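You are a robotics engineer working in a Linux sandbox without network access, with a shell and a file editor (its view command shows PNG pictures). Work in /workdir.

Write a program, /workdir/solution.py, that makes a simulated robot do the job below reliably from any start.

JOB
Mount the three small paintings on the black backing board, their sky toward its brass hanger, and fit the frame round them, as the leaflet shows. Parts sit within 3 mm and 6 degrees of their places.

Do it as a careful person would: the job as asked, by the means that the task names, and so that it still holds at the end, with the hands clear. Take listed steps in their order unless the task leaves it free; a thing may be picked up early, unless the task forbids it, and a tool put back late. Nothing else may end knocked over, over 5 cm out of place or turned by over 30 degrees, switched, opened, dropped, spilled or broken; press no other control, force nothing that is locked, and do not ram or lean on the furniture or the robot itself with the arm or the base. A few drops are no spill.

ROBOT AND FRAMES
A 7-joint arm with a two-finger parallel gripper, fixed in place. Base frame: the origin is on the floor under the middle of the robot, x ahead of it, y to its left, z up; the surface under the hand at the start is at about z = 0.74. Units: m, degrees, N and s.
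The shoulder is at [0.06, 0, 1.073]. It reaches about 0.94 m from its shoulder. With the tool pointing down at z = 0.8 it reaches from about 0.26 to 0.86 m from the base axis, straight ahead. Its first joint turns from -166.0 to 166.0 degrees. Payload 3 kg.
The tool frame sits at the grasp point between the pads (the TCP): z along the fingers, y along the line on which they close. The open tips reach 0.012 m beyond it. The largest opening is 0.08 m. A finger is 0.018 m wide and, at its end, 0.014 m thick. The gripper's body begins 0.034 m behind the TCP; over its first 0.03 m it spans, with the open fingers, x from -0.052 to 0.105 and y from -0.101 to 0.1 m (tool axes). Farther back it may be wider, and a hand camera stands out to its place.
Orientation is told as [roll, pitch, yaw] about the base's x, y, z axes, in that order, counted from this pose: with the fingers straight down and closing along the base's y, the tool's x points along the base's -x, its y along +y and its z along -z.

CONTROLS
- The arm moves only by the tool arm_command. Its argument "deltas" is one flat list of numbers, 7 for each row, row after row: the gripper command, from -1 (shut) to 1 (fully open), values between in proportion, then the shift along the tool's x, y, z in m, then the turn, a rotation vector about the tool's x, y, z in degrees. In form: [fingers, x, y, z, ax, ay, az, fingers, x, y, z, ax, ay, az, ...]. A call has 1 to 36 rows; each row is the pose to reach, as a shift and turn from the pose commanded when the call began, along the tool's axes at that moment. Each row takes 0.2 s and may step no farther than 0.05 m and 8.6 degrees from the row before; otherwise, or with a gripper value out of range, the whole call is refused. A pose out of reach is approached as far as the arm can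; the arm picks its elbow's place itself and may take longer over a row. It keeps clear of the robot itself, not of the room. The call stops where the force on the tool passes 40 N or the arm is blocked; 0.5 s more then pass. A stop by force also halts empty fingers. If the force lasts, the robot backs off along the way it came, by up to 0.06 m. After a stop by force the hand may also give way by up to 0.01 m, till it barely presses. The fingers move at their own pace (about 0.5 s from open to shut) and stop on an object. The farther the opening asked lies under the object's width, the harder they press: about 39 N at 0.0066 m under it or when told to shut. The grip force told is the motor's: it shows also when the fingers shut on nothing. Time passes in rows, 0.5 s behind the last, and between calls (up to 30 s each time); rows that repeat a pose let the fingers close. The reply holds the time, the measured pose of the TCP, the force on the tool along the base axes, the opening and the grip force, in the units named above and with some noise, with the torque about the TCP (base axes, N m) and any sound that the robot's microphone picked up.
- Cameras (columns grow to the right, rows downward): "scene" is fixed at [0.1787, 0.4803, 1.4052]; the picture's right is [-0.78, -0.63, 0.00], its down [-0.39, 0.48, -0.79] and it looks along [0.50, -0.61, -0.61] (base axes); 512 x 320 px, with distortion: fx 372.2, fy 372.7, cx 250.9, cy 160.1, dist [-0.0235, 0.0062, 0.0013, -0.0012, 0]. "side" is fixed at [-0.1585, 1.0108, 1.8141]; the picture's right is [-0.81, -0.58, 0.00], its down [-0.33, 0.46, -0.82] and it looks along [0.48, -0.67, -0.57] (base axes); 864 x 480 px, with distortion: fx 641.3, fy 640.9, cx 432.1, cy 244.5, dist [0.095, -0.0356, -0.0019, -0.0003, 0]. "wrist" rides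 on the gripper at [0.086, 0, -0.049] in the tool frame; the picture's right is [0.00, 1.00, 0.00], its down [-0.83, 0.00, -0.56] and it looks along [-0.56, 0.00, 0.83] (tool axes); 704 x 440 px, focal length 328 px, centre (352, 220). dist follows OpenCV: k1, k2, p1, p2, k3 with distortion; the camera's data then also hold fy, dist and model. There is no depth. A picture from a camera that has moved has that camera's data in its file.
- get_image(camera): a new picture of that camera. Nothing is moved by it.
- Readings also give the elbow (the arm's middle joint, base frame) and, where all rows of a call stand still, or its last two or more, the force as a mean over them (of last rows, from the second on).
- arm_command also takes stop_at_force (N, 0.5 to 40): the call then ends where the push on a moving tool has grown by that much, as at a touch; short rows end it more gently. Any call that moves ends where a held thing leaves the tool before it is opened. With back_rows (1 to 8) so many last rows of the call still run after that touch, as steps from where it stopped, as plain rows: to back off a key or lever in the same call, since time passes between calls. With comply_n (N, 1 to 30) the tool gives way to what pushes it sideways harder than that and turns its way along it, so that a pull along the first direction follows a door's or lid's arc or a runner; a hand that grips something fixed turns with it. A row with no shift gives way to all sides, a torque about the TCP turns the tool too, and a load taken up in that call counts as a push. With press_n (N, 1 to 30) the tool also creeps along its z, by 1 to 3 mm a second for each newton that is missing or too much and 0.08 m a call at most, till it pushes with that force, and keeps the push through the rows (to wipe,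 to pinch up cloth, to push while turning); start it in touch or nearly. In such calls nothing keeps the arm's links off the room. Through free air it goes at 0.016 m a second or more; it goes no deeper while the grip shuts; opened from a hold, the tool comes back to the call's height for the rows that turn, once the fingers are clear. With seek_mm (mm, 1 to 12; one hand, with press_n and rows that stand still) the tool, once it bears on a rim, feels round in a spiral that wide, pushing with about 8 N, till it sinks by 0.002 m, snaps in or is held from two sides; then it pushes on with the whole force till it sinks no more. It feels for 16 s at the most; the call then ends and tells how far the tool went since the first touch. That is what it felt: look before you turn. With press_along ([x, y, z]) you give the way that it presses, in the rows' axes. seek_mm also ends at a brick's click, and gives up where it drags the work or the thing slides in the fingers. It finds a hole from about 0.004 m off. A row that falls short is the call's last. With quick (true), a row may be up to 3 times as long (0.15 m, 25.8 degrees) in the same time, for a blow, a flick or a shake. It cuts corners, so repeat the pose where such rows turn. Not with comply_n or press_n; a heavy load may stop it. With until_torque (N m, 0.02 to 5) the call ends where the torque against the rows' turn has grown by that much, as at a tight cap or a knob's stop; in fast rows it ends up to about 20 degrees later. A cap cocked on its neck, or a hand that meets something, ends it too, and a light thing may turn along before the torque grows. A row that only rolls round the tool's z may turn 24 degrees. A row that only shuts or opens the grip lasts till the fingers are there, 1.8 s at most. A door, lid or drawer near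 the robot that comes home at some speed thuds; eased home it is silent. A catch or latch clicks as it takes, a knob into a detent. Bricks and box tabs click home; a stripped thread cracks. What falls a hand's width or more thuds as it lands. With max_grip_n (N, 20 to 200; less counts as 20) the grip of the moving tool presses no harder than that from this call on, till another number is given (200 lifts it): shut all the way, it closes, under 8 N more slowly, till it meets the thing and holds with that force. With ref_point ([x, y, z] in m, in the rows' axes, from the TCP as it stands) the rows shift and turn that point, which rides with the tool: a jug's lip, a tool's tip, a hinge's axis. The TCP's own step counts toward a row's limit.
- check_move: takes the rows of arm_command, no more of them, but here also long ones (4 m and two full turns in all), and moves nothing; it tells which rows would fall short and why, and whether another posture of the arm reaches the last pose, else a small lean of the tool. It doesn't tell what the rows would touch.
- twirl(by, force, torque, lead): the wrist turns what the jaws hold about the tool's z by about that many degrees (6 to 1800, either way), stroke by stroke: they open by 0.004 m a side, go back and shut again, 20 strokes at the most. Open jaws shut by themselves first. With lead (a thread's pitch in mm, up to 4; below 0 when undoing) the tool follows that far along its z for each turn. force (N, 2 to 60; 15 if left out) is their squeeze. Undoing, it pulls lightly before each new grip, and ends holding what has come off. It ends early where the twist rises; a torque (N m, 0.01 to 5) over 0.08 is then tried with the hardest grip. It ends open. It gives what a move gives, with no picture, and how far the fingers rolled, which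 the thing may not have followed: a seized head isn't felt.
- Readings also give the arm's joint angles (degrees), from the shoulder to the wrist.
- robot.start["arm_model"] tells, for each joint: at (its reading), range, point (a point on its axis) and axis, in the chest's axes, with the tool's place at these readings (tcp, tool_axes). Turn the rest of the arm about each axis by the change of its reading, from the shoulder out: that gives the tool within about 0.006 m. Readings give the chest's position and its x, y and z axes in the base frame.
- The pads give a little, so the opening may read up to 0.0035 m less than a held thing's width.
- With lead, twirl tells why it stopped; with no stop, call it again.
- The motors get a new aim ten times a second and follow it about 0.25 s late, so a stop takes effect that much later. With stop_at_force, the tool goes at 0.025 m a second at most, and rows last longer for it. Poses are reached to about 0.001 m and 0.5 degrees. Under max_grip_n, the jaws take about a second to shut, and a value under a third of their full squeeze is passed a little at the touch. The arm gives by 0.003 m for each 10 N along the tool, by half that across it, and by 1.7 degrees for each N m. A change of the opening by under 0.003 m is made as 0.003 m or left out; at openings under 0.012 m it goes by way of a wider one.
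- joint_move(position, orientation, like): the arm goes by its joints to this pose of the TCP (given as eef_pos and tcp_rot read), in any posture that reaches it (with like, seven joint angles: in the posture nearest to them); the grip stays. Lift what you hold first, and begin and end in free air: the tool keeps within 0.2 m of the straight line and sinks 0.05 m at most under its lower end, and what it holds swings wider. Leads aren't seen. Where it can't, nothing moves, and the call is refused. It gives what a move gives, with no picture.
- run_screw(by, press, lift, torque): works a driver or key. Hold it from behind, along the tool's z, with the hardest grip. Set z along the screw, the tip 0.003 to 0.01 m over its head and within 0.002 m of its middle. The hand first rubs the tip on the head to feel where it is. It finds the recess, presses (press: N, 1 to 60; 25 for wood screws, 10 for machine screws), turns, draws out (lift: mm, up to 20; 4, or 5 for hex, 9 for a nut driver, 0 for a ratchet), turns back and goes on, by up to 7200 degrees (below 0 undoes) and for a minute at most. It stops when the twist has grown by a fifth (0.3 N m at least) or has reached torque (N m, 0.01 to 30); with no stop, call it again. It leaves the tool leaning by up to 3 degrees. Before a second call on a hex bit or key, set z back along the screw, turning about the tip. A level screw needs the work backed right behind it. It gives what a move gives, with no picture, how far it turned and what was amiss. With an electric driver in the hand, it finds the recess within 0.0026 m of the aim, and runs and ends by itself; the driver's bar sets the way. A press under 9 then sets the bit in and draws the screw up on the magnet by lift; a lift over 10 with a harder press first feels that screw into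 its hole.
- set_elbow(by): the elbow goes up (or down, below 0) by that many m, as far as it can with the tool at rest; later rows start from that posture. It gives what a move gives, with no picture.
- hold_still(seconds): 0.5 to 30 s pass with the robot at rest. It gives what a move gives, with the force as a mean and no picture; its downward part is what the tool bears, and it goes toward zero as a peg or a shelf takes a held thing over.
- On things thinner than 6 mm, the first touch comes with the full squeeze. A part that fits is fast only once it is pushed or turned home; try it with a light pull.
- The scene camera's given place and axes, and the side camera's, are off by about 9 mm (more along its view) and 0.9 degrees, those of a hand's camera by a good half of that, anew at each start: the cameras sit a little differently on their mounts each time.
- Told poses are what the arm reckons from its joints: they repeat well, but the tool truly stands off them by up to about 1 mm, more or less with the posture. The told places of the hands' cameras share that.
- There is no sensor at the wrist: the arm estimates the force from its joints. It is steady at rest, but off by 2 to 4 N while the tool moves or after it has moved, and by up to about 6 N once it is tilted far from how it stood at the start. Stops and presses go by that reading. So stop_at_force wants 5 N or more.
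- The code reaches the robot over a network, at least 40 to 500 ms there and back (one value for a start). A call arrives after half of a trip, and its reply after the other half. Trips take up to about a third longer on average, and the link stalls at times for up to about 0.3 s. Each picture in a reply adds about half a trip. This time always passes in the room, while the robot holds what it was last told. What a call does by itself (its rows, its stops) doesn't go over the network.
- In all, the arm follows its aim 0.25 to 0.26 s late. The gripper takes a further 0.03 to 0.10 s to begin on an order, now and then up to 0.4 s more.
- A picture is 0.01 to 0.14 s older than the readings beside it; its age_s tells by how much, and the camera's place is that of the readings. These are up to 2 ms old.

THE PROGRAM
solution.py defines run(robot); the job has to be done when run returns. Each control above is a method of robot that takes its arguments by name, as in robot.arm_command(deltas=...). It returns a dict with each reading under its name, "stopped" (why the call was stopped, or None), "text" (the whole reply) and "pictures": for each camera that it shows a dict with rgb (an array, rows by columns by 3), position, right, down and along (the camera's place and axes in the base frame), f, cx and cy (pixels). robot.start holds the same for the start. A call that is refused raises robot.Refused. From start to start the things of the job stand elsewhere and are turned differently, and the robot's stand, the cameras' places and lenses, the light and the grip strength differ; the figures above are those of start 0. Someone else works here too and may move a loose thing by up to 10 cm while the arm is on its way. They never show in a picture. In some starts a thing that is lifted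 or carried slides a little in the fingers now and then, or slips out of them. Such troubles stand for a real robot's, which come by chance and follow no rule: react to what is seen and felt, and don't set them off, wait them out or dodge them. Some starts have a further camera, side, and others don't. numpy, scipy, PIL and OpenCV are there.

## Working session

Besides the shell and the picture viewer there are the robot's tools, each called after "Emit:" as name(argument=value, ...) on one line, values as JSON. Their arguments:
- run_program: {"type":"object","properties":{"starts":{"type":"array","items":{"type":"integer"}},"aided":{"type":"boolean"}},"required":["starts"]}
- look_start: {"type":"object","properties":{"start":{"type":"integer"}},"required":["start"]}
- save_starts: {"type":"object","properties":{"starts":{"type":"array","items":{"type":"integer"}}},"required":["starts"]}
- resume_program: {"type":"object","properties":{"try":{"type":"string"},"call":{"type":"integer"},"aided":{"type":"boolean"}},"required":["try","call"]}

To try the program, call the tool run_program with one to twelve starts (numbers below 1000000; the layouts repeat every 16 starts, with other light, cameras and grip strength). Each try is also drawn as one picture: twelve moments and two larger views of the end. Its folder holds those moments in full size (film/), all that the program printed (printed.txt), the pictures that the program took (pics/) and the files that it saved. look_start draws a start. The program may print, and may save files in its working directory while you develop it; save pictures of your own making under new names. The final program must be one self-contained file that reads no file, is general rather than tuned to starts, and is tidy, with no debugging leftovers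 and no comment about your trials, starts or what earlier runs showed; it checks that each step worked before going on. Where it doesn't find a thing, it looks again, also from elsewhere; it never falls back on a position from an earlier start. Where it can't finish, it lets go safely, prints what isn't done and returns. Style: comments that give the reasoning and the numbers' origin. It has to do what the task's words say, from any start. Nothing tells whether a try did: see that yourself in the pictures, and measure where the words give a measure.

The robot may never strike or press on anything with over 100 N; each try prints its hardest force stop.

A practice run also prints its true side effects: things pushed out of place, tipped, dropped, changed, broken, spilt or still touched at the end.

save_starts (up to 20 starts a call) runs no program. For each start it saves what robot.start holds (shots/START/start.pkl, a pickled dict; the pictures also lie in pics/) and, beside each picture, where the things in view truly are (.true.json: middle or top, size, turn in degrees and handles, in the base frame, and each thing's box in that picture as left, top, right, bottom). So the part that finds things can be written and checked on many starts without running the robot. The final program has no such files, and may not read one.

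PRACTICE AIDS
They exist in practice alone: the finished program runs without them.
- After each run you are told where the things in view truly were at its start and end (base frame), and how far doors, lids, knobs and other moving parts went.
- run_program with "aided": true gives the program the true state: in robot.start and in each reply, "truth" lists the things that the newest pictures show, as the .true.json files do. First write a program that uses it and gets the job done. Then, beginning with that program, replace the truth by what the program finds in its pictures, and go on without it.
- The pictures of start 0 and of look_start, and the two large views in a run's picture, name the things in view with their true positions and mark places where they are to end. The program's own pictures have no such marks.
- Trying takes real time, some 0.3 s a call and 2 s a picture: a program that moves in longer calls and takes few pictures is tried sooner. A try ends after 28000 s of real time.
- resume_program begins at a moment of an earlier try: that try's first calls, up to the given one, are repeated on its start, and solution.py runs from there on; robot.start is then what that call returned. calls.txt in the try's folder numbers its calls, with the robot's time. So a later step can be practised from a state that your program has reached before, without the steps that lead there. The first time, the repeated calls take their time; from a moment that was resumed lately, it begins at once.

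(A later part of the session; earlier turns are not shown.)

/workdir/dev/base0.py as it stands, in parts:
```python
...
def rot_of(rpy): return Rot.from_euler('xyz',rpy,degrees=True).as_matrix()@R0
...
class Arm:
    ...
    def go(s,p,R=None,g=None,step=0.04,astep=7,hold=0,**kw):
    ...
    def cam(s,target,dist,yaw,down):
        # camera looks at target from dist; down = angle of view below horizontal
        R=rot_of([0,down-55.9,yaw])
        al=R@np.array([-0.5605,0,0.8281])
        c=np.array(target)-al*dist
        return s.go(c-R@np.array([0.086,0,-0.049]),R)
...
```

View /tmp/a.png

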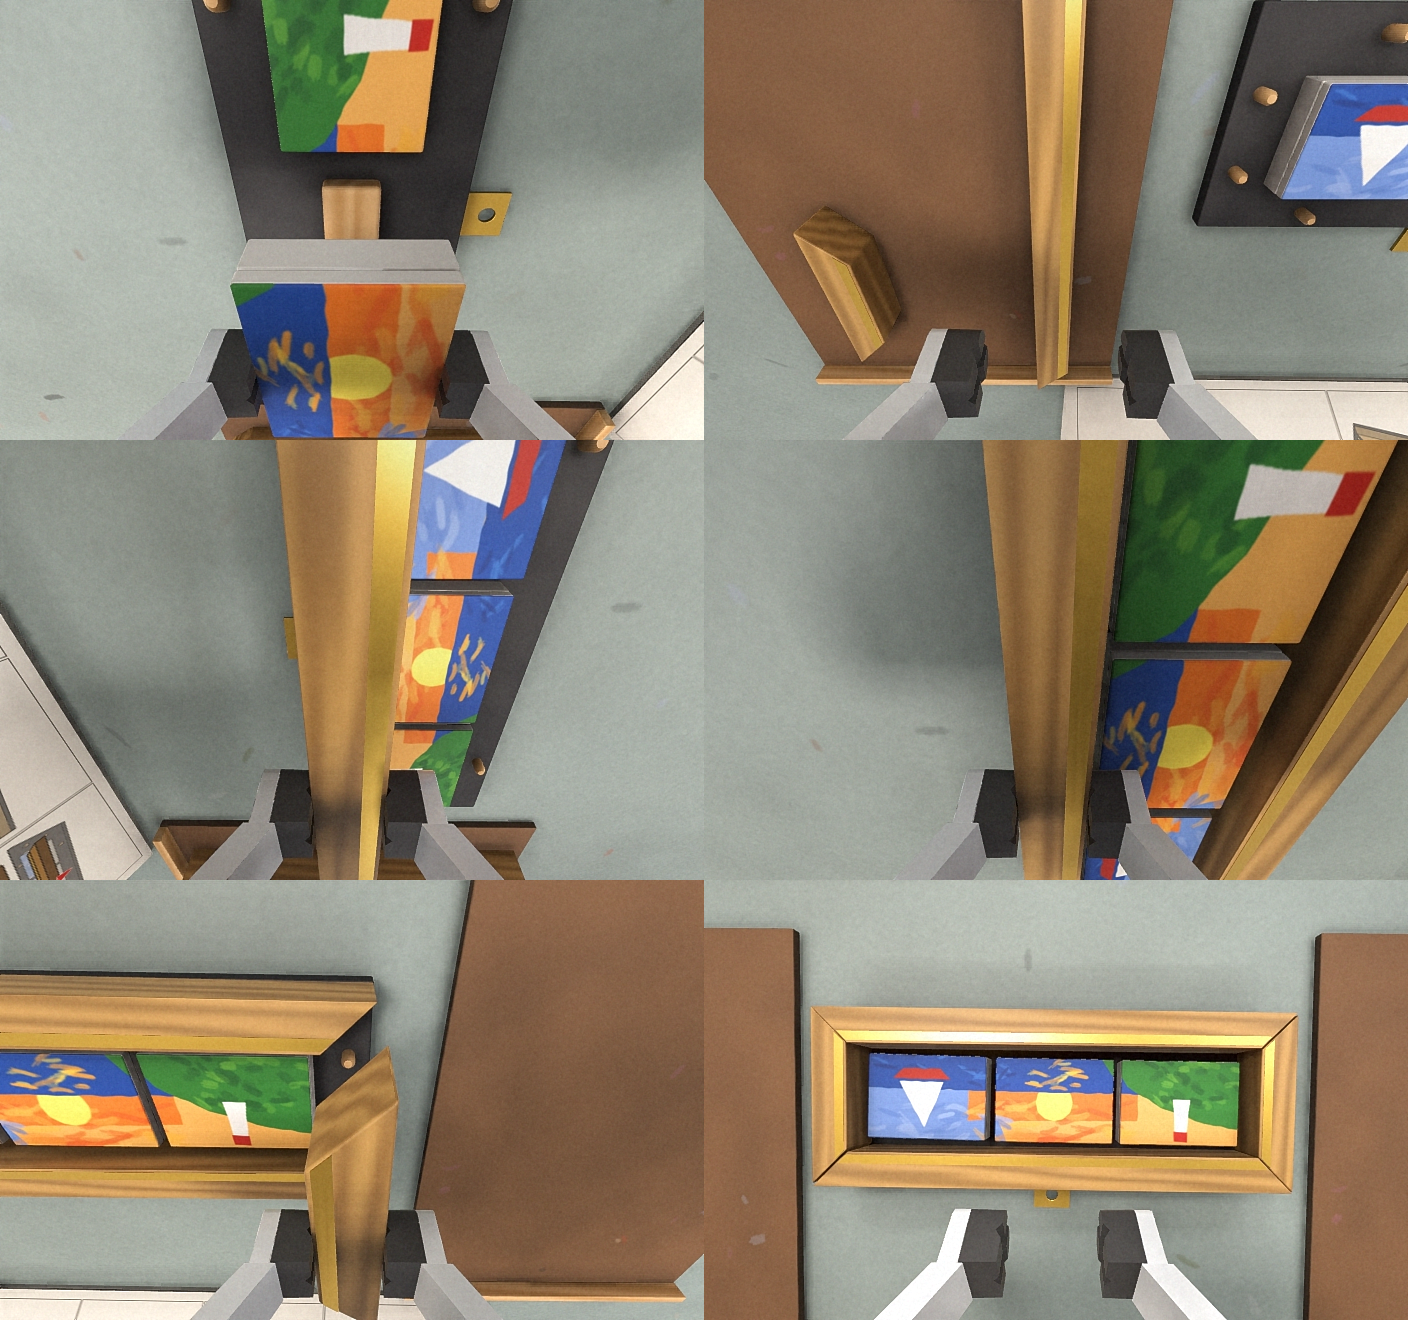

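```bash
cd /workdir/runs/004_start0
grep -E "^(=====|go)" printed.txt | sed -E 's/ None \[\].*//; s/ +/ /g' | sed -n '/long2/,$p' | cut -c1-220 | awk '/=====/{n=0} {n++; if(n==1|| (n>8)) print}' | head -44; grep -iE "stop" printed.txt | sort | uniq -c | cut -c1-300| head
```

```text
===== long2
go [ 0.5587 -0.1307 0.785 ] err [ 0.3 -0. 1. ] rot [-0.1, 0.4, -89.9] F [-1.1, -0.5, 1.4] gap 0.0194 39.4
go [ 0.5587 -0.1307 0.783 ] err [ 0.4 -0. 0.6] rot [-0.1, 0.3, -90.0] F [-0.8, -0.5, 0.8] gap 0.0194 38.6
go [ 0.5587 -0.1307 0.781 ] err [ 0.1 -0.1 0.8] rot [0.0, 0.3, -90.0] F [0.2, -0.2, 0.2] gap 0.0194 39.1
go [ 0.5587 -0.1307 0.779 ] err [ 0.5 -0.3 0.8] rot [-0.1, 0.3, -89.9] F [-0.3, 0.6, 1.5] gap 0.0194 38.6
go [ 0.5587 -0.1307 0.777 ] err [ 0.4 -0.2 2.3] rot [0.0, 0.0, -90.0] F [-0.3, -0.4, 4.6] gap 0.0194 38.6
go [ 0.5587 -0.1307 0.775 ] err [ 0.4 -0.3 4.2] rot [0.1, 0.0, -90.0] F [-1.8, 0.5, 10.0] gap 0.0194 38.7
go [ 0.5587 -0.1307 0.773 ] err [ 0.5 -0.3 6.2] rot [0.2, 0.0, -90.0] F [-3.6, 1.2, 15.3] gap 0.0194 38.5
go [ 0.5587 -0.1307 0.771 ] err [ 0.7 -0.5 7.8] rot [0.4, 0.3, -90.1] F [-4.9, 2.3, 33.3] gap 0.0194 38.9
go [ 0.5587 -0.1307 0.777 ] err [ 1. -0.6 0.5] rot [0.5, 0.2, -90.1] F [-4.2, 0.9, 35.9] gap 0.0194 39.1
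go [ 0.5587 -0.1307 0.777 ] err [ 1.3 -1. 0.3] rot [0.5, 0.2, -90.1] F [-1.0, 0.0, 0.6] gap 0.0273 0.1
go [ 0.5587 -0.1307 0.857 ] err [ 0.1 0.8 -13.4] rot [0.1, -0.1, -90.1] F [-0.1, -1.4, -0.9] gap 0.0273 0.2
===== short1
go [ 0.5987 -0.2577 0.785 ] err [ 1.9 -0.3 6.1] rot [0.1, -0.4, 0.2] F [4.4, 0.8, 27.0] gap 0.0194 39.4
go [ 0.5987 -0.2577 0.783 ] err [ 2.3 -0.9 6.9] rot [0.1, -0.9, 0.1] F [-2.3, -1.0, 4.2] gap 0.0194 39.1 stopped in row 9: the force on the tool passed its limit at 40 N (the readings are from after the stop); the comman
go [ 0.5987 -0.2577 0.781 ] err [ 2.7 -1.1 8.7] rot [0.1, -0.9, 0.1] F [-0.7, 0.2, 20.8] gap 0.0194 38.4
go [ 0.5987 -0.2577 0.779 ] err [ 4. -2.7 10.4] rot [0.0, -1.7, 0.0] F [1.2, -1.0, 2.3] gap 0.0194 39.0 stopped in row 12: the force on the tool passed its limit at 40 N (the readings are from after the stop); the comman
go [ 0.5987 -0.2577 0.777 ] err [ 2. -1.2 10. ] rot [-0.4, -2.6, -0.1] F [-2.2, -4.1, 20.9] gap 0.0191 38.8
go [ 0.5987 -0.2577 0.775 ] err [-0.7 -0.9 6.3] rot [-0.4, -2.4, -0.1] F [-4.9, -3.7, 35.4] gap 0.0191 38.8
go [ 0.5987 -0.2577 0.773 ] err [ 0.6 -0.8 6.5] rot [-0.3, -2.4, -0.1] F [0.5, -0.5, 0.9] gap 0.0191 38.9 stopped in row 3: the force on the tool passed its limit at 40 N (the readings are from after the stop); the comma
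go [ 0.5987 -0.2577 0.771 ] err [ 0.8 -0.8 6.2] rot [-0.1, -2.5, -0.1] F [-1.7, -1.3, 10.5] gap 0.0191 39.0
go [ 0.5987 -0.2577 0.777 ] err [ 0.8 -0.7 0.2] rot [-0.2, -2.6, -0.1] F [0.0, -2.9, 10.0] gap 0.0191 38.8
go [ 0.5987 -0.2577 0.777 ] err [ 0.7 -0.7 0.4] rot [-0.2, -2.6, -0.1] F [-0.5, -0.9, 0.1] gap 0.0273 0.1
go [ 0.5987 -0.2577 0.857 ] err [-1.1 0.4 -4.7] rot [-0.2, -2.6, -0.1] F [-0.3, -0.3, -0.8] gap 0.0273 0.0
===== short2
go [ 0.5997 -0.0037 0.785 ] err [1.4 0.6 1.7] rot [0.0, -0.2, 0.1] F [-1.5, 0.4, 8.8] gap 0.0191 38.8
go [ 0.5997 -0.0037 0.783 ] err [1.6 0.3 3.7] rot [0.4, -0.2, 0.5] F [-5.0, 0.4, 12.5] gap 0.0191 39.5
go [ 0.5997 -0.0037 0.781 ] err [1.8 0.3 5.7] rot [0.4, -0.3, 0.5] F [-7.1, 0.5, 17.9] gap 0.0191 39.3
go [ 0.5997 -0.0037 0.779 ] err [2. 0.8 7.1] rot [0.5, -0.6, 0.7] F [-7.1, 1.0, 31.6] gap 0.0191 39.0
go [ 0.5997 -0.0037 0.777 ] err [2.2 0.6 7. ] rot [0.4, -0.9, 0.6] F [0.6, -0.9, 1.3] gap 0.0191 39.3 stopped in row 8: the force on the tool passed its limit at 40 N (the readings are from after the stop); the commanded
go [ 0.5997 -0.0037 0.775 ] err [1.9 0.4 8.8] rot [0.5, -1.5, 0.7] F [-1.5, 0.3, 19.7] gap 0.0191 38.8
go [ 0.5997 -0.0037 0.773 ] err [-0.5 -0.3 4.4] rot [0.7, -1.0, 0.3] F [0.2, -0.3, 1.7] gap 0.0191 39.3 stopped in row 7: the force on the tool passed its limit at 40 N (the readings are from after the stop); the command
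go [ 0.5997 -0.0037 0.771 ] err [ 0.4 -0.4 6.2] rot [0.1, -0.8, 0.1] F [-7.4, -1.2, 17.5] gap 0.0191 38.6
go [ 0.5997 -0.0037 0.777 ] err [ 0.5 -0.4 0.2] rot [0.1, -1.0, 0.1] F [-3.8, -1.5, 16.1] gap 0.0191 38.5
go [ 0.5997 -0.0037 0.777 ] err [ 0.3 -0.2 0.5] rot [0.1, -1.0, 0.1] F [0.0, -0.6, 0.8] gap 0.027 0.0
go [ 0.5997 -0.0037 0.857 ] err [-0.3 -0.4 -6.6] rot [0.5, -1.1, 0.4] F [1.9, -0.6, -0.2] gap 0.027 0.0
go [ 0.6399 -0.13 0.8727] err [-0.6 0.3 -0.2] rot [-0.1, 32.1, 0.1] F [-1.6, 1.8, 0.6] gap 0.027 0.1
      1        -2 ['moment: [0.02, 0.01, 0.19]', 'stops so far: 4, the hardest at 40 N']
      1        -2 ['moment: [0.14, 0.37, 0.1]', 'stops so far: 2, the hardest at 40 N']
      1        -4 ['moment: [0.11, 0.1, -0.1]', 'stops so far: 5, the hardest at 40 N', 'stopped in row 7: the force on the tool passed its limit at 40 N (the readings are from after the stop); the commanded pose is now the measured one']
      1        -4 ['moment: [0.14, 0.0, 0.0]', 'stops so far: 3, the hardest at 40 N', 'stopped in row 3: the force on the tool passed its limit at 40 N (the readings are from after the stop); the commanded pose is now the measured one']
      1        -6 ['moment: [-0.32, 0.27, -0.23]', 'stops so far: 5, the hardest at 40 N']
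      1        -6 ['moment: [0.36, -0.01, -0.05]', 'stops so far: 3, the hardest at 40 N']
      1        0 ['moment: [0.03, 0.09, 0.13]', 'stops so far: 4, the hardest at 40 N', 'stopped in row 8: the force on the tool passed its limit at 40 N (the readings are from after the stop); the commanded pose is now the measured one']
      1        0 ['moment: [0.07, -0.23, 0.06]', 'stops so far: 2, the hardest at 40 N']
      1        10 ['moment: [0.03, 0.15, 0.0]', 'stops so far: 3, the hardest at 40 N']
      1        2 ['moment: [-0.02, -0.06, 0.17]', 'stops so far: 3, the hardest at 40 N']
```

```bash
cd /workdir; df -h . | tail -1
cat dev/base0.py > solution.py; cat >> solution.py <<'EOF'
def run(robot):
    import io,contextlib
    a=Arm(robot); T={}; names=[]
    def snap(n):
        o=robot.get_image(camera='wrist'); names.append(n)
        for t in o['truth']: T[n,t['name'],tuple(t['centre'])]=dict(t,view=n)
        return o['truth']
    with contextlib.redirect_stdout(io.StringIO()):
        a.cam([0.64,0,0.75],0.55,0,72); tr=snap('first')
        B=np.array([t for t in tr if t['name']=='backing board'][0]['centre'])
        for sg in (-1,1):
            a.cam([B[0]+0.04,B[1]+sg*0.26,0.75],0.42,0,68); snap('survey%d'%sg)
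        parts={(t['name'],tuple(t['centre'])):t for t in T.values() if t['name'].endswith(('painting','moulding')) and t['view']!='first'}
        for y,dn in ((-90,56),(0,75),(90,56),(170,70)):
            a.cam(B,0.23,y,dn); snap('cal%d'%y)
        a.cam(B,0.3,90,56); a.cam(B,0.3,0,56)
        for i,t in enumerate(sorted(parts.values(),key=lambda t:t['centre'][1])):
            c=np.array(t['centre']); r=np.hypot(c[0]-.06,c[1])
            if r>0.78: c[:2]=[.06,0]+(c[:2]-[.06,0])*.78/r
            y=(t['yaw']+80)%180-80
            a.go([c[0],c[1],0.87],rot_of([0,0,y])); snap('part%d'%i)
    json.dump(dict(names=names,truth=list(T.values()),start={k:v for k,v in robot.start.items() if k not in('pictures',)}),open('data.json','w'))
    if abs(B[1]+0.13)<0.002 and abs(B[0]-0.66)<0.002:
        for d in ([1,0,0,-0.1,0,0,0],[1,0,0,-0.1,0,0,0, 1,0,0,-0.1,0,0,120, 1,0,0,-0.1,0,0,240, 1,0,0,-0.1,0,0,350],[1,0,0,-0.1,0,0,0,1,0,0,-1.1,0,0,0]):
            print({k:v for k,v in robot.check_move(deltas=d).items() if k!='truth'})
EOF
```

```text
/dev/vda        252G  1.6G   80G   2% /
```

Emit:
run_program(starts=[17,19,21,22,23,24,25,26,29,31], aided=true)

```text
start 17: the program ran to its end; ended at 54 s after 30 calls; force stops 0; side effects: none; picture: runs/005_start17/film.png
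truly, at the start (base frame, m): backing board middle [0.601, -0.144, 0.749], turned -90.0 degrees; lighthouse painting middle [0.588, -0.428, 0.754], turned -120.0 degrees; sunset painting middle [0.725, 0.195, 0.754], turned -96.0 degrees; sailing boat painting middle [0.522, 0.234, 0.754], turned 153.0 degrees; long frame moulding middle [0.497, 0.064, 0.759], turned 168.0 degrees; long frame moulding middle [0.635, -0.345, 0.759], turned 0.0 degrees; short frame moulding middle [0.69, -0.455, 0.759], turned 0.0 degrees; short frame moulding middle [0.485, 0.16, 0.759], turned -1.0 degrees; moulding parts board middle [0.64, -0.41, 0.749], turned -90.0 degrees
truly, at the end (base frame, m): backing board middle [0.601, -0.144, 0.749], turned -90.0 degrees; lighthouse painting middle [0.588, -0.428, 0.754], turned -120.0 degrees; sunset painting middle [0.725, 0.195, 0.754], turned -96.0 degrees; sailing boat painting middle [0.522, 0.234, 0.754], turned 153.0 degrees; long frame moulding middle [0.497, 0.064, 0.759], turned 168.0 degrees; long frame moulding middle [0.635, -0.345, 0.759], turned 0.0 degrees; short frame moulding middle [0.69, -0.455, 0.759], turned 0.0 degrees; short frame moulding middle [0.485, 0.16, 0.759], turned -1.0 degrees; painting parts board middle [0.64, 0.15, 0.749], turned -90.0 degrees

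start 19: the program ran to its end; ended at 54 s after 30 calls; force stops 0; side effects: none; picture: runs/005_start19/film.png
truly, at the start (base frame, m): backing board middle [0.71, -0.08, 0.749], turned -90.0 degrees; lighthouse painting middle [0.625, -0.415, 0.754], turned 25.0 degrees; sunset painting middle [0.825, 0.245, 0.754], turned -96.0 degrees; sailing boat painting middle [0.704, 0.3, 0.754], turned 62.0 degrees; long frame moulding middle [0.735, 0.135, 0.759], turned 0.0 degrees; long frame moulding middle [0.735, -0.295, 0.759], turned 0.0 degrees; short frame moulding middle [0.79, -0.405, 0.759], turned 0.0 degrees; short frame moulding middle [0.648, 0.174, 0.759], turned 177.0 degrees
truly, at the end (base frame, m): backing board middle [0.71, -0.08, 0.749], turned -90.0 degrees; lighthouse painting middle [0.625, -0.415, 0.754], turned 25.0 degrees; sunset painting middle [0.825, 0.245, 0.754], turned -96.0 degrees; sailing boat painting middle [0.704, 0.3, 0.754], turned 62.0 degrees; long frame moulding middle [0.735, 0.135, 0.759], turned 0.0 degrees; long frame moulding middle [0.735, -0.295, 0.759], turned 0.0 degrees; short frame moulding middle [0.79, -0.405, 0.759], turned 0.0 degrees; short frame moulding middle [0.648, 0.174, 0.759], turned 177.0 degrees; painting parts board middle [0.74, 0.2, 0.749], turned -90.0 degrees

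start 21: the program ran to its end; ended at 46 s after 30 calls; force stops 0; side effects: none; picture: runs/005_start21/film.png
truly, at the start (base frame, m): backing board middle [0.71, -0.18, 0.749], turned -90.0 degrees; lighthouse painting middle [0.67, -0.493, 0.754], turned 81.0 degrees; sunset painting middle [0.811, 0.136, 0.754], turned -98.0 degrees; sailing boat painting middle [0.598, 0.088, 0.754], turned 165.0 degrees; long frame moulding middle [0.717, 0.029, 0.759], turned -2.0 degrees; long frame moulding middle [0.735, -0.395, 0.759], turned 0.0 degrees; short frame moulding middle [0.79, -0.505, 0.759], turned 0.0 degrees; short frame moulding middle [0.63, 0.187, 0.759], turned -144.0 degrees; painting parts board middle [0.724, 0.094, 0.749], turned -92.0 degrees
truly, at the end (base frame, m): backing board middle [0.71, -0.18, 0.749], turned -90.0 degrees; lighthouse painting middle [0.67, -0.493, 0.754], turned 81.0 degrees; sunset painting middle [0.811, 0.136, 0.754], turned -98.0 degrees; sailing boat painting middle [0.598, 0.088, 0.754], turned 165.0 degrees; long frame moulding middle [0.717, 0.029, 0.759], turned -2.0 degrees; long frame moulding middle [0.735, -0.395, 0.759], turned 0.0 degrees; short frame moulding middle [0.79, -0.505, 0.759], turned 0.0 degrees; short frame moulding middle [0.63, 0.187, 0.759], turned -144.0 degrees; painting parts board middle [0.724, 0.094, 0.749], turned -92.0 degrees

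start 22: the program ran to its end; ended at 46 s after 33 calls; force stops 0; side effects: none; picture: runs/005_start22/film.png
truly, at the start (base frame, m): backing board middle [0.66, -0.13, 0.749], turned -90.0 degrees; lighthouse painting middle [0.591, -0.522, 0.753], turned -153.0 degrees; sunset painting middle [0.758, 0.181, 0.754], turned -97.0 degrees; sailing boat painting middle [0.668, 0.183, 0.754], turned 92.0 degrees; long frame moulding middle [0.666, 0.073, 0.759], turned -1.0 degrees; long frame moulding middle [0.678, -0.334, 0.759], turned 2.0 degrees; short frame moulding middle [0.737, -0.442, 0.759], turned 2.0 degrees; short frame moulding middle [0.575, 0.245, 0.759], turned 75.0 degrees
truly, at the end (base frame, m): backing board middle [0.66, -0.13, 0.749], turned -90.0 degrees; lighthouse painting middle [0.591, -0.522, 0.753], turned -153.0 degrees; sunset painting middle [0.758, 0.181, 0.754], turned -97.0 degrees; sailing boat painting middle [0.668, 0.183, 0.754], turned 92.0 degrees; long frame moulding middle [0.666, 0.073, 0.759], turned -1.0 degrees; long frame moulding middle [0.678, -0.334, 0.759], turned 2.0 degrees; short frame moulding middle [0.737, -0.442, 0.759], turned 2.0 degrees; short frame moulding middle [0.575, 0.245, 0.759], turned 75.0 degrees; painting parts board middle [0.672, 0.137, 0.749], turned -91.0 degrees
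{'stopped': None, 'text': 'every row is in reach', 'every row is in reach': '', 'pictures': {}}
{'stopped': None, 'text': 'would fall short: row 3, 4 (row 3: joint 2, 7 at its end (1 is at the shoulder); short by 0.002 m and 26.0 degrees; another posture of the arm reaches the last pose)', 'would fall short': 'row 3, 4 (row 3: joint 2, 7 at its end (1 is at the shoulder); short by 0.002 m and 26.0 degrees; another posture of the arm reaches the last pose)', 'pictures': {}}
{'stopped': None, 'text': 'would fall short: row 2 (row 2: the arm is stretched; short by 0.57 m and 0.0 degrees; no clear posture reaches the last pose from here)', 'would fall short': 'row 2 (row 2: the arm is stretched; short by 0.57 m and 0.0 degrees; no clear posture reaches the last pose from here)', 'pictures': {}}

start 23: the program ran to its end; ended at 48 s after 30 calls; force stops 0; side effects: none; picture: runs/005_start23/film.png
truly, at the start (base frame, m): backing board middle [0.61, 0.17, 0.749], turned -90.0 degrees; lighthouse painting middle [0.584, -0.219, 0.754], turned -176.0 degrees; sunset painting middle [0.714, 0.487, 0.754], turned -93.0 degrees; sailing boat painting middle [0.624, 0.483, 0.754], turned 96.0 degrees; long frame moulding middle [0.628, 0.373, 0.759], turned 3.0 degrees; long frame moulding middle [0.635, -0.045, 0.759], turned 0.0 degrees; short frame moulding middle [0.69, -0.155, 0.759], turned 0.0 degrees; short frame moulding middle [0.535, 0.555, 0.757], turned 46.0 degrees; painting parts board middle [0.631, 0.438, 0.749], turned -87.0 degrees
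truly, at the end (base frame, m): backing board middle [0.61, 0.17, 0.749], turned -90.0 degrees; lighthouse painting middle [0.584, -0.219, 0.754], turned -176.0 degrees; sunset painting middle [0.714, 0.487, 0.754], turned -93.0 degrees; sailing boat painting middle [0.624, 0.483, 0.754], turned 96.0 degrees; long frame moulding middle [0.628, 0.373, 0.759], turned 3.0 degrees; long frame moulding middle [0.635, -0.045, 0.759], turned 0.0 degrees; short frame moulding middle [0.69, -0.155, 0.759], turned 0.0 degrees; short frame moulding middle [0.535, 0.555, 0.757], turned 46.0 degrees; painting parts board middle [0.631, 0.438, 0.749], turned -87.0 degrees

start 24: the program ran to its end; ended at 47 s after 30 calls; force stops 0; side effects: none; picture: runs/005_start24/film.png
truly, at the start (base frame, m): backing board middle [0.71, -0.18, 0.749], turned -90.0 degrees; lighthouse painting middle [0.677, -0.508, 0.754], turned -9.0 degrees; sunset painting middle [0.825, 0.145, 0.754], turned -96.0 degrees; sailing boat painting middle [0.708, 0.207, 0.754], turned 144.0 degrees; long frame moulding middle [0.735, 0.035, 0.759], turned 0.0 degrees; long frame moulding middle [0.735, -0.395, 0.759], turned 0.0 degrees; short frame moulding middle [0.79, -0.505, 0.759], turned 0.0 degrees; short frame moulding middle [0.586, 0.12, 0.758], turned 36.0 degrees; painting parts board middle [0.74, 0.1, 0.749], turned -90.0 degrees
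truly, at the end (base frame, m): backing board middle [0.71, -0.18, 0.749], turned -90.0 degrees; lighthouse painting middle [0.677, -0.508, 0.754], turned -9.0 degrees; sunset painting middle [0.825, 0.145, 0.754], turned -96.0 degrees; sailing boat painting middle [0.708, 0.207, 0.754], turned 144.0 degrees; long frame moulding middle [0.735, 0.035, 0.759], turned 0.0 degrees; long frame moulding middle [0.735, -0.395, 0.759], turned 0.0 degrees; short frame moulding middle [0.79, -0.505, 0.759], turned 0.0 degrees; short frame moulding middle [0.586, 0.12, 0.758], turned 36.0 degrees; painting parts board middle [0.74, 0.1, 0.749], turned -90.0 degrees

start 25: the program ran to its end; ended at 52 s after 30 calls; force stops 0; side effects: none; picture: runs/005_start25/film.png
truly, at the start (base frame, m): backing board middle [0.6, -0.031, 0.749], turned 87.0 degrees; lighthouse painting middle [0.574, -0.401, 0.754], turned -9.0 degrees; sunset painting middle [0.757, 0.294, 0.754], turned -97.0 degrees; sailing boat painting middle [0.667, 0.296, 0.754], turned 92.0 degrees; long frame moulding middle [0.665, 0.186, 0.759], turned -1.0 degrees; long frame moulding middle [0.685, -0.245, 0.759], turned 0.0 degrees; short frame moulding middle [0.656, -0.318, 0.759], turned -177.0 degrees; short frame moulding middle [0.6, 0.331, 0.759], turned 89.0 degrees; painting parts board middle [0.671, 0.251, 0.749], turned -91.0 degrees
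truly, at the end (base frame, m): backing board middle [0.6, -0.031, 0.749], turned 87.0 degrees; lighthouse painting middle [0.574, -0.401, 0.754], turned -9.0 degrees; sunset painting middle [0.757, 0.294, 0.754], turned -97.0 degrees; sailing boat painting middle [0.667, 0.296, 0.754], turned 92.0 degrees; long frame moulding middle [0.665, 0.186, 0.759], turned -1.0 degrees; long frame moulding middle [0.685, -0.245, 0.759], turned 0.0 degrees; short frame moulding middle [0.656, -0.318, 0.759], turned -177.0 degrees; short frame moulding middle [0.6, 0.331, 0.759], turned 89.0 degrees; painting parts board middle [0.671, 0.251, 0.749], turned -91.0 degrees

start 26: the program ran to its end; ended at 51 s after 30 calls; force stops 0; side effects: none; picture: runs/005_start26/film.png
truly, at the start (base frame, m): backing board middle [0.61, 0.17, 0.749], turned -90.0 degrees; lighthouse painting middle [0.578, -0.13, 0.754], turned 69.0 degrees; sunset painting middle [0.711, 0.495, 0.754], turned -96.0 degrees; sailing boat painting middle [0.594, 0.507, 0.754], turned 3.0 degrees; long frame moulding middle [0.487, 0.349, 0.759], turned -5.0 degrees; long frame moulding middle [0.51, -0.021, 0.759], turned -3.0 degrees; short frame moulding middle [0.686, -0.148, 0.759], turned 0.0 degrees; short frame moulding middle [0.496, 0.477, 0.759], turned -34.0 degrees
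truly, at the end (base frame, m): backing board middle [0.61, 0.17, 0.749], turned -90.0 degrees; lighthouse painting middle [0.578, -0.13, 0.754], turned 69.0 degrees; sunset painting middle [0.711, 0.495, 0.754], turned -96.0 degrees; sailing boat painting middle [0.594, 0.507, 0.754], turned 3.0 degrees; long frame moulding middle [0.487, 0.349, 0.759], turned -5.0 degrees; long frame moulding middle [0.51, -0.021, 0.759], turned -3.0 degrees; short frame moulding middle [0.686, -0.148, 0.759], turned 0.0 degrees; short frame moulding middle [0.496, 0.477, 0.759], turned -34.0 degrees; painting parts board middle [0.626, 0.45, 0.749], turned -90.0 degrees; triptych leaflet middle [0.9, 0.276, 0.873], turned -93.0 degrees

start 29: the program ran to its end; ended at 47 s after 30 calls; force stops 0; side effects: none; picture: runs/005_start29/film.png
truly, at the start (base frame, m): backing board middle [0.601, 0.157, 0.749], turned -93.0 degrees; lighthouse painting middle [0.565, -0.147, 0.754], turned 163.0 degrees; sunset painting middle [0.725, 0.495, 0.754], turned -96.0 degrees; sailing boat painting middle [0.612, 0.482, 0.754], turned 105.0 degrees; long frame moulding middle [0.484, 0.389, 0.759], turned 179.0 degrees; long frame moulding middle [0.635, -0.045, 0.759], turned 0.0 degrees; short frame moulding middle [0.69, -0.155, 0.759], turned 0.0 degrees; short frame moulding middle [0.54, 0.49, 0.759], turned -90.0 degrees; moulding parts board middle [0.64, -0.11, 0.749], turned -90.0 degrees; painting parts board middle [0.64, 0.45, 0.749], turned -90.0 degrees
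truly, at the end (base frame, m): backing board middle [0.601, 0.157, 0.749], turned -93.0 degrees; lighthouse painting middle [0.565, -0.147, 0.754], turned 163.0 degrees; sunset painting middle [0.725, 0.495, 0.754], turned -96.0 degrees; sailing boat painting middle [0.612, 0.482, 0.754], turned 105.0 degrees; long frame moulding middle [0.484, 0.389, 0.759], turned 179.0 degrees; long frame moulding middle [0.635, -0.045, 0.759], turned 0.0 degrees; short frame moulding middle [0.69, -0.155, 0.759], turned 0.0 degrees; short frame moulding middle [0.54, 0.49, 0.759], turned -90.0 degrees; painting parts board middle [0.64, 0.45, 0.749], turned -90.0 degrees; triptych leaflet middle [0.904, 0.181, 0.873], turned -93.0 degrees

start 31: the program ran to its end; ended at 45 s after 30 calls; force stops 0; side effects: none; picture: runs/005_start31/film.png
truly, at the start (base frame, m): backing board middle [0.61, -0.08, 0.749], turned -90.0 degrees; lighthouse painting middle [0.502, -0.376, 0.754], turned 3.0 degrees; sunset painting middle [0.713, 0.236, 0.754], turned -96.0 degrees; sailing boat painting middle [0.623, 0.235, 0.754], turned 93.0 degrees; long frame moulding middle [0.624, 0.125, 0.759], turned 0.0 degrees; long frame moulding middle [0.621, -0.292, 0.759], turned 2.0 degrees; short frame moulding middle [0.592, -0.496, 0.75], turned 177.0 degrees; short frame moulding middle [0.52, 0.273, 0.759], turned 172.0 degrees; painting parts board middle [0.629, 0.19, 0.749], turned -90.0 degrees
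truly, at the end (base frame, m): backing board middle [0.61, -0.08, 0.749], turned -90.0 degrees; lighthouse painting middle [0.502, -0.376, 0.754], turned 3.0 degrees; sunset painting middle [0.713, 0.236, 0.754], turned -96.0 degrees; sailing boat painting middle [0.623, 0.235, 0.754], turned 93.0 degrees; long frame moulding middle [0.624, 0.125, 0.759], turned 0.0 degrees; long frame moulding middle [0.621, -0.292, 0.759], turned 2.0 degrees; short frame moulding middle [0.592, -0.496, 0.75], turned 177.0 degrees; short frame moulding middle [0.52, 0.273, 0.759], turned 172.0 degrees; painting parts board middle [0.629, 0.19, 0.749], turned -90.0 degrees
```

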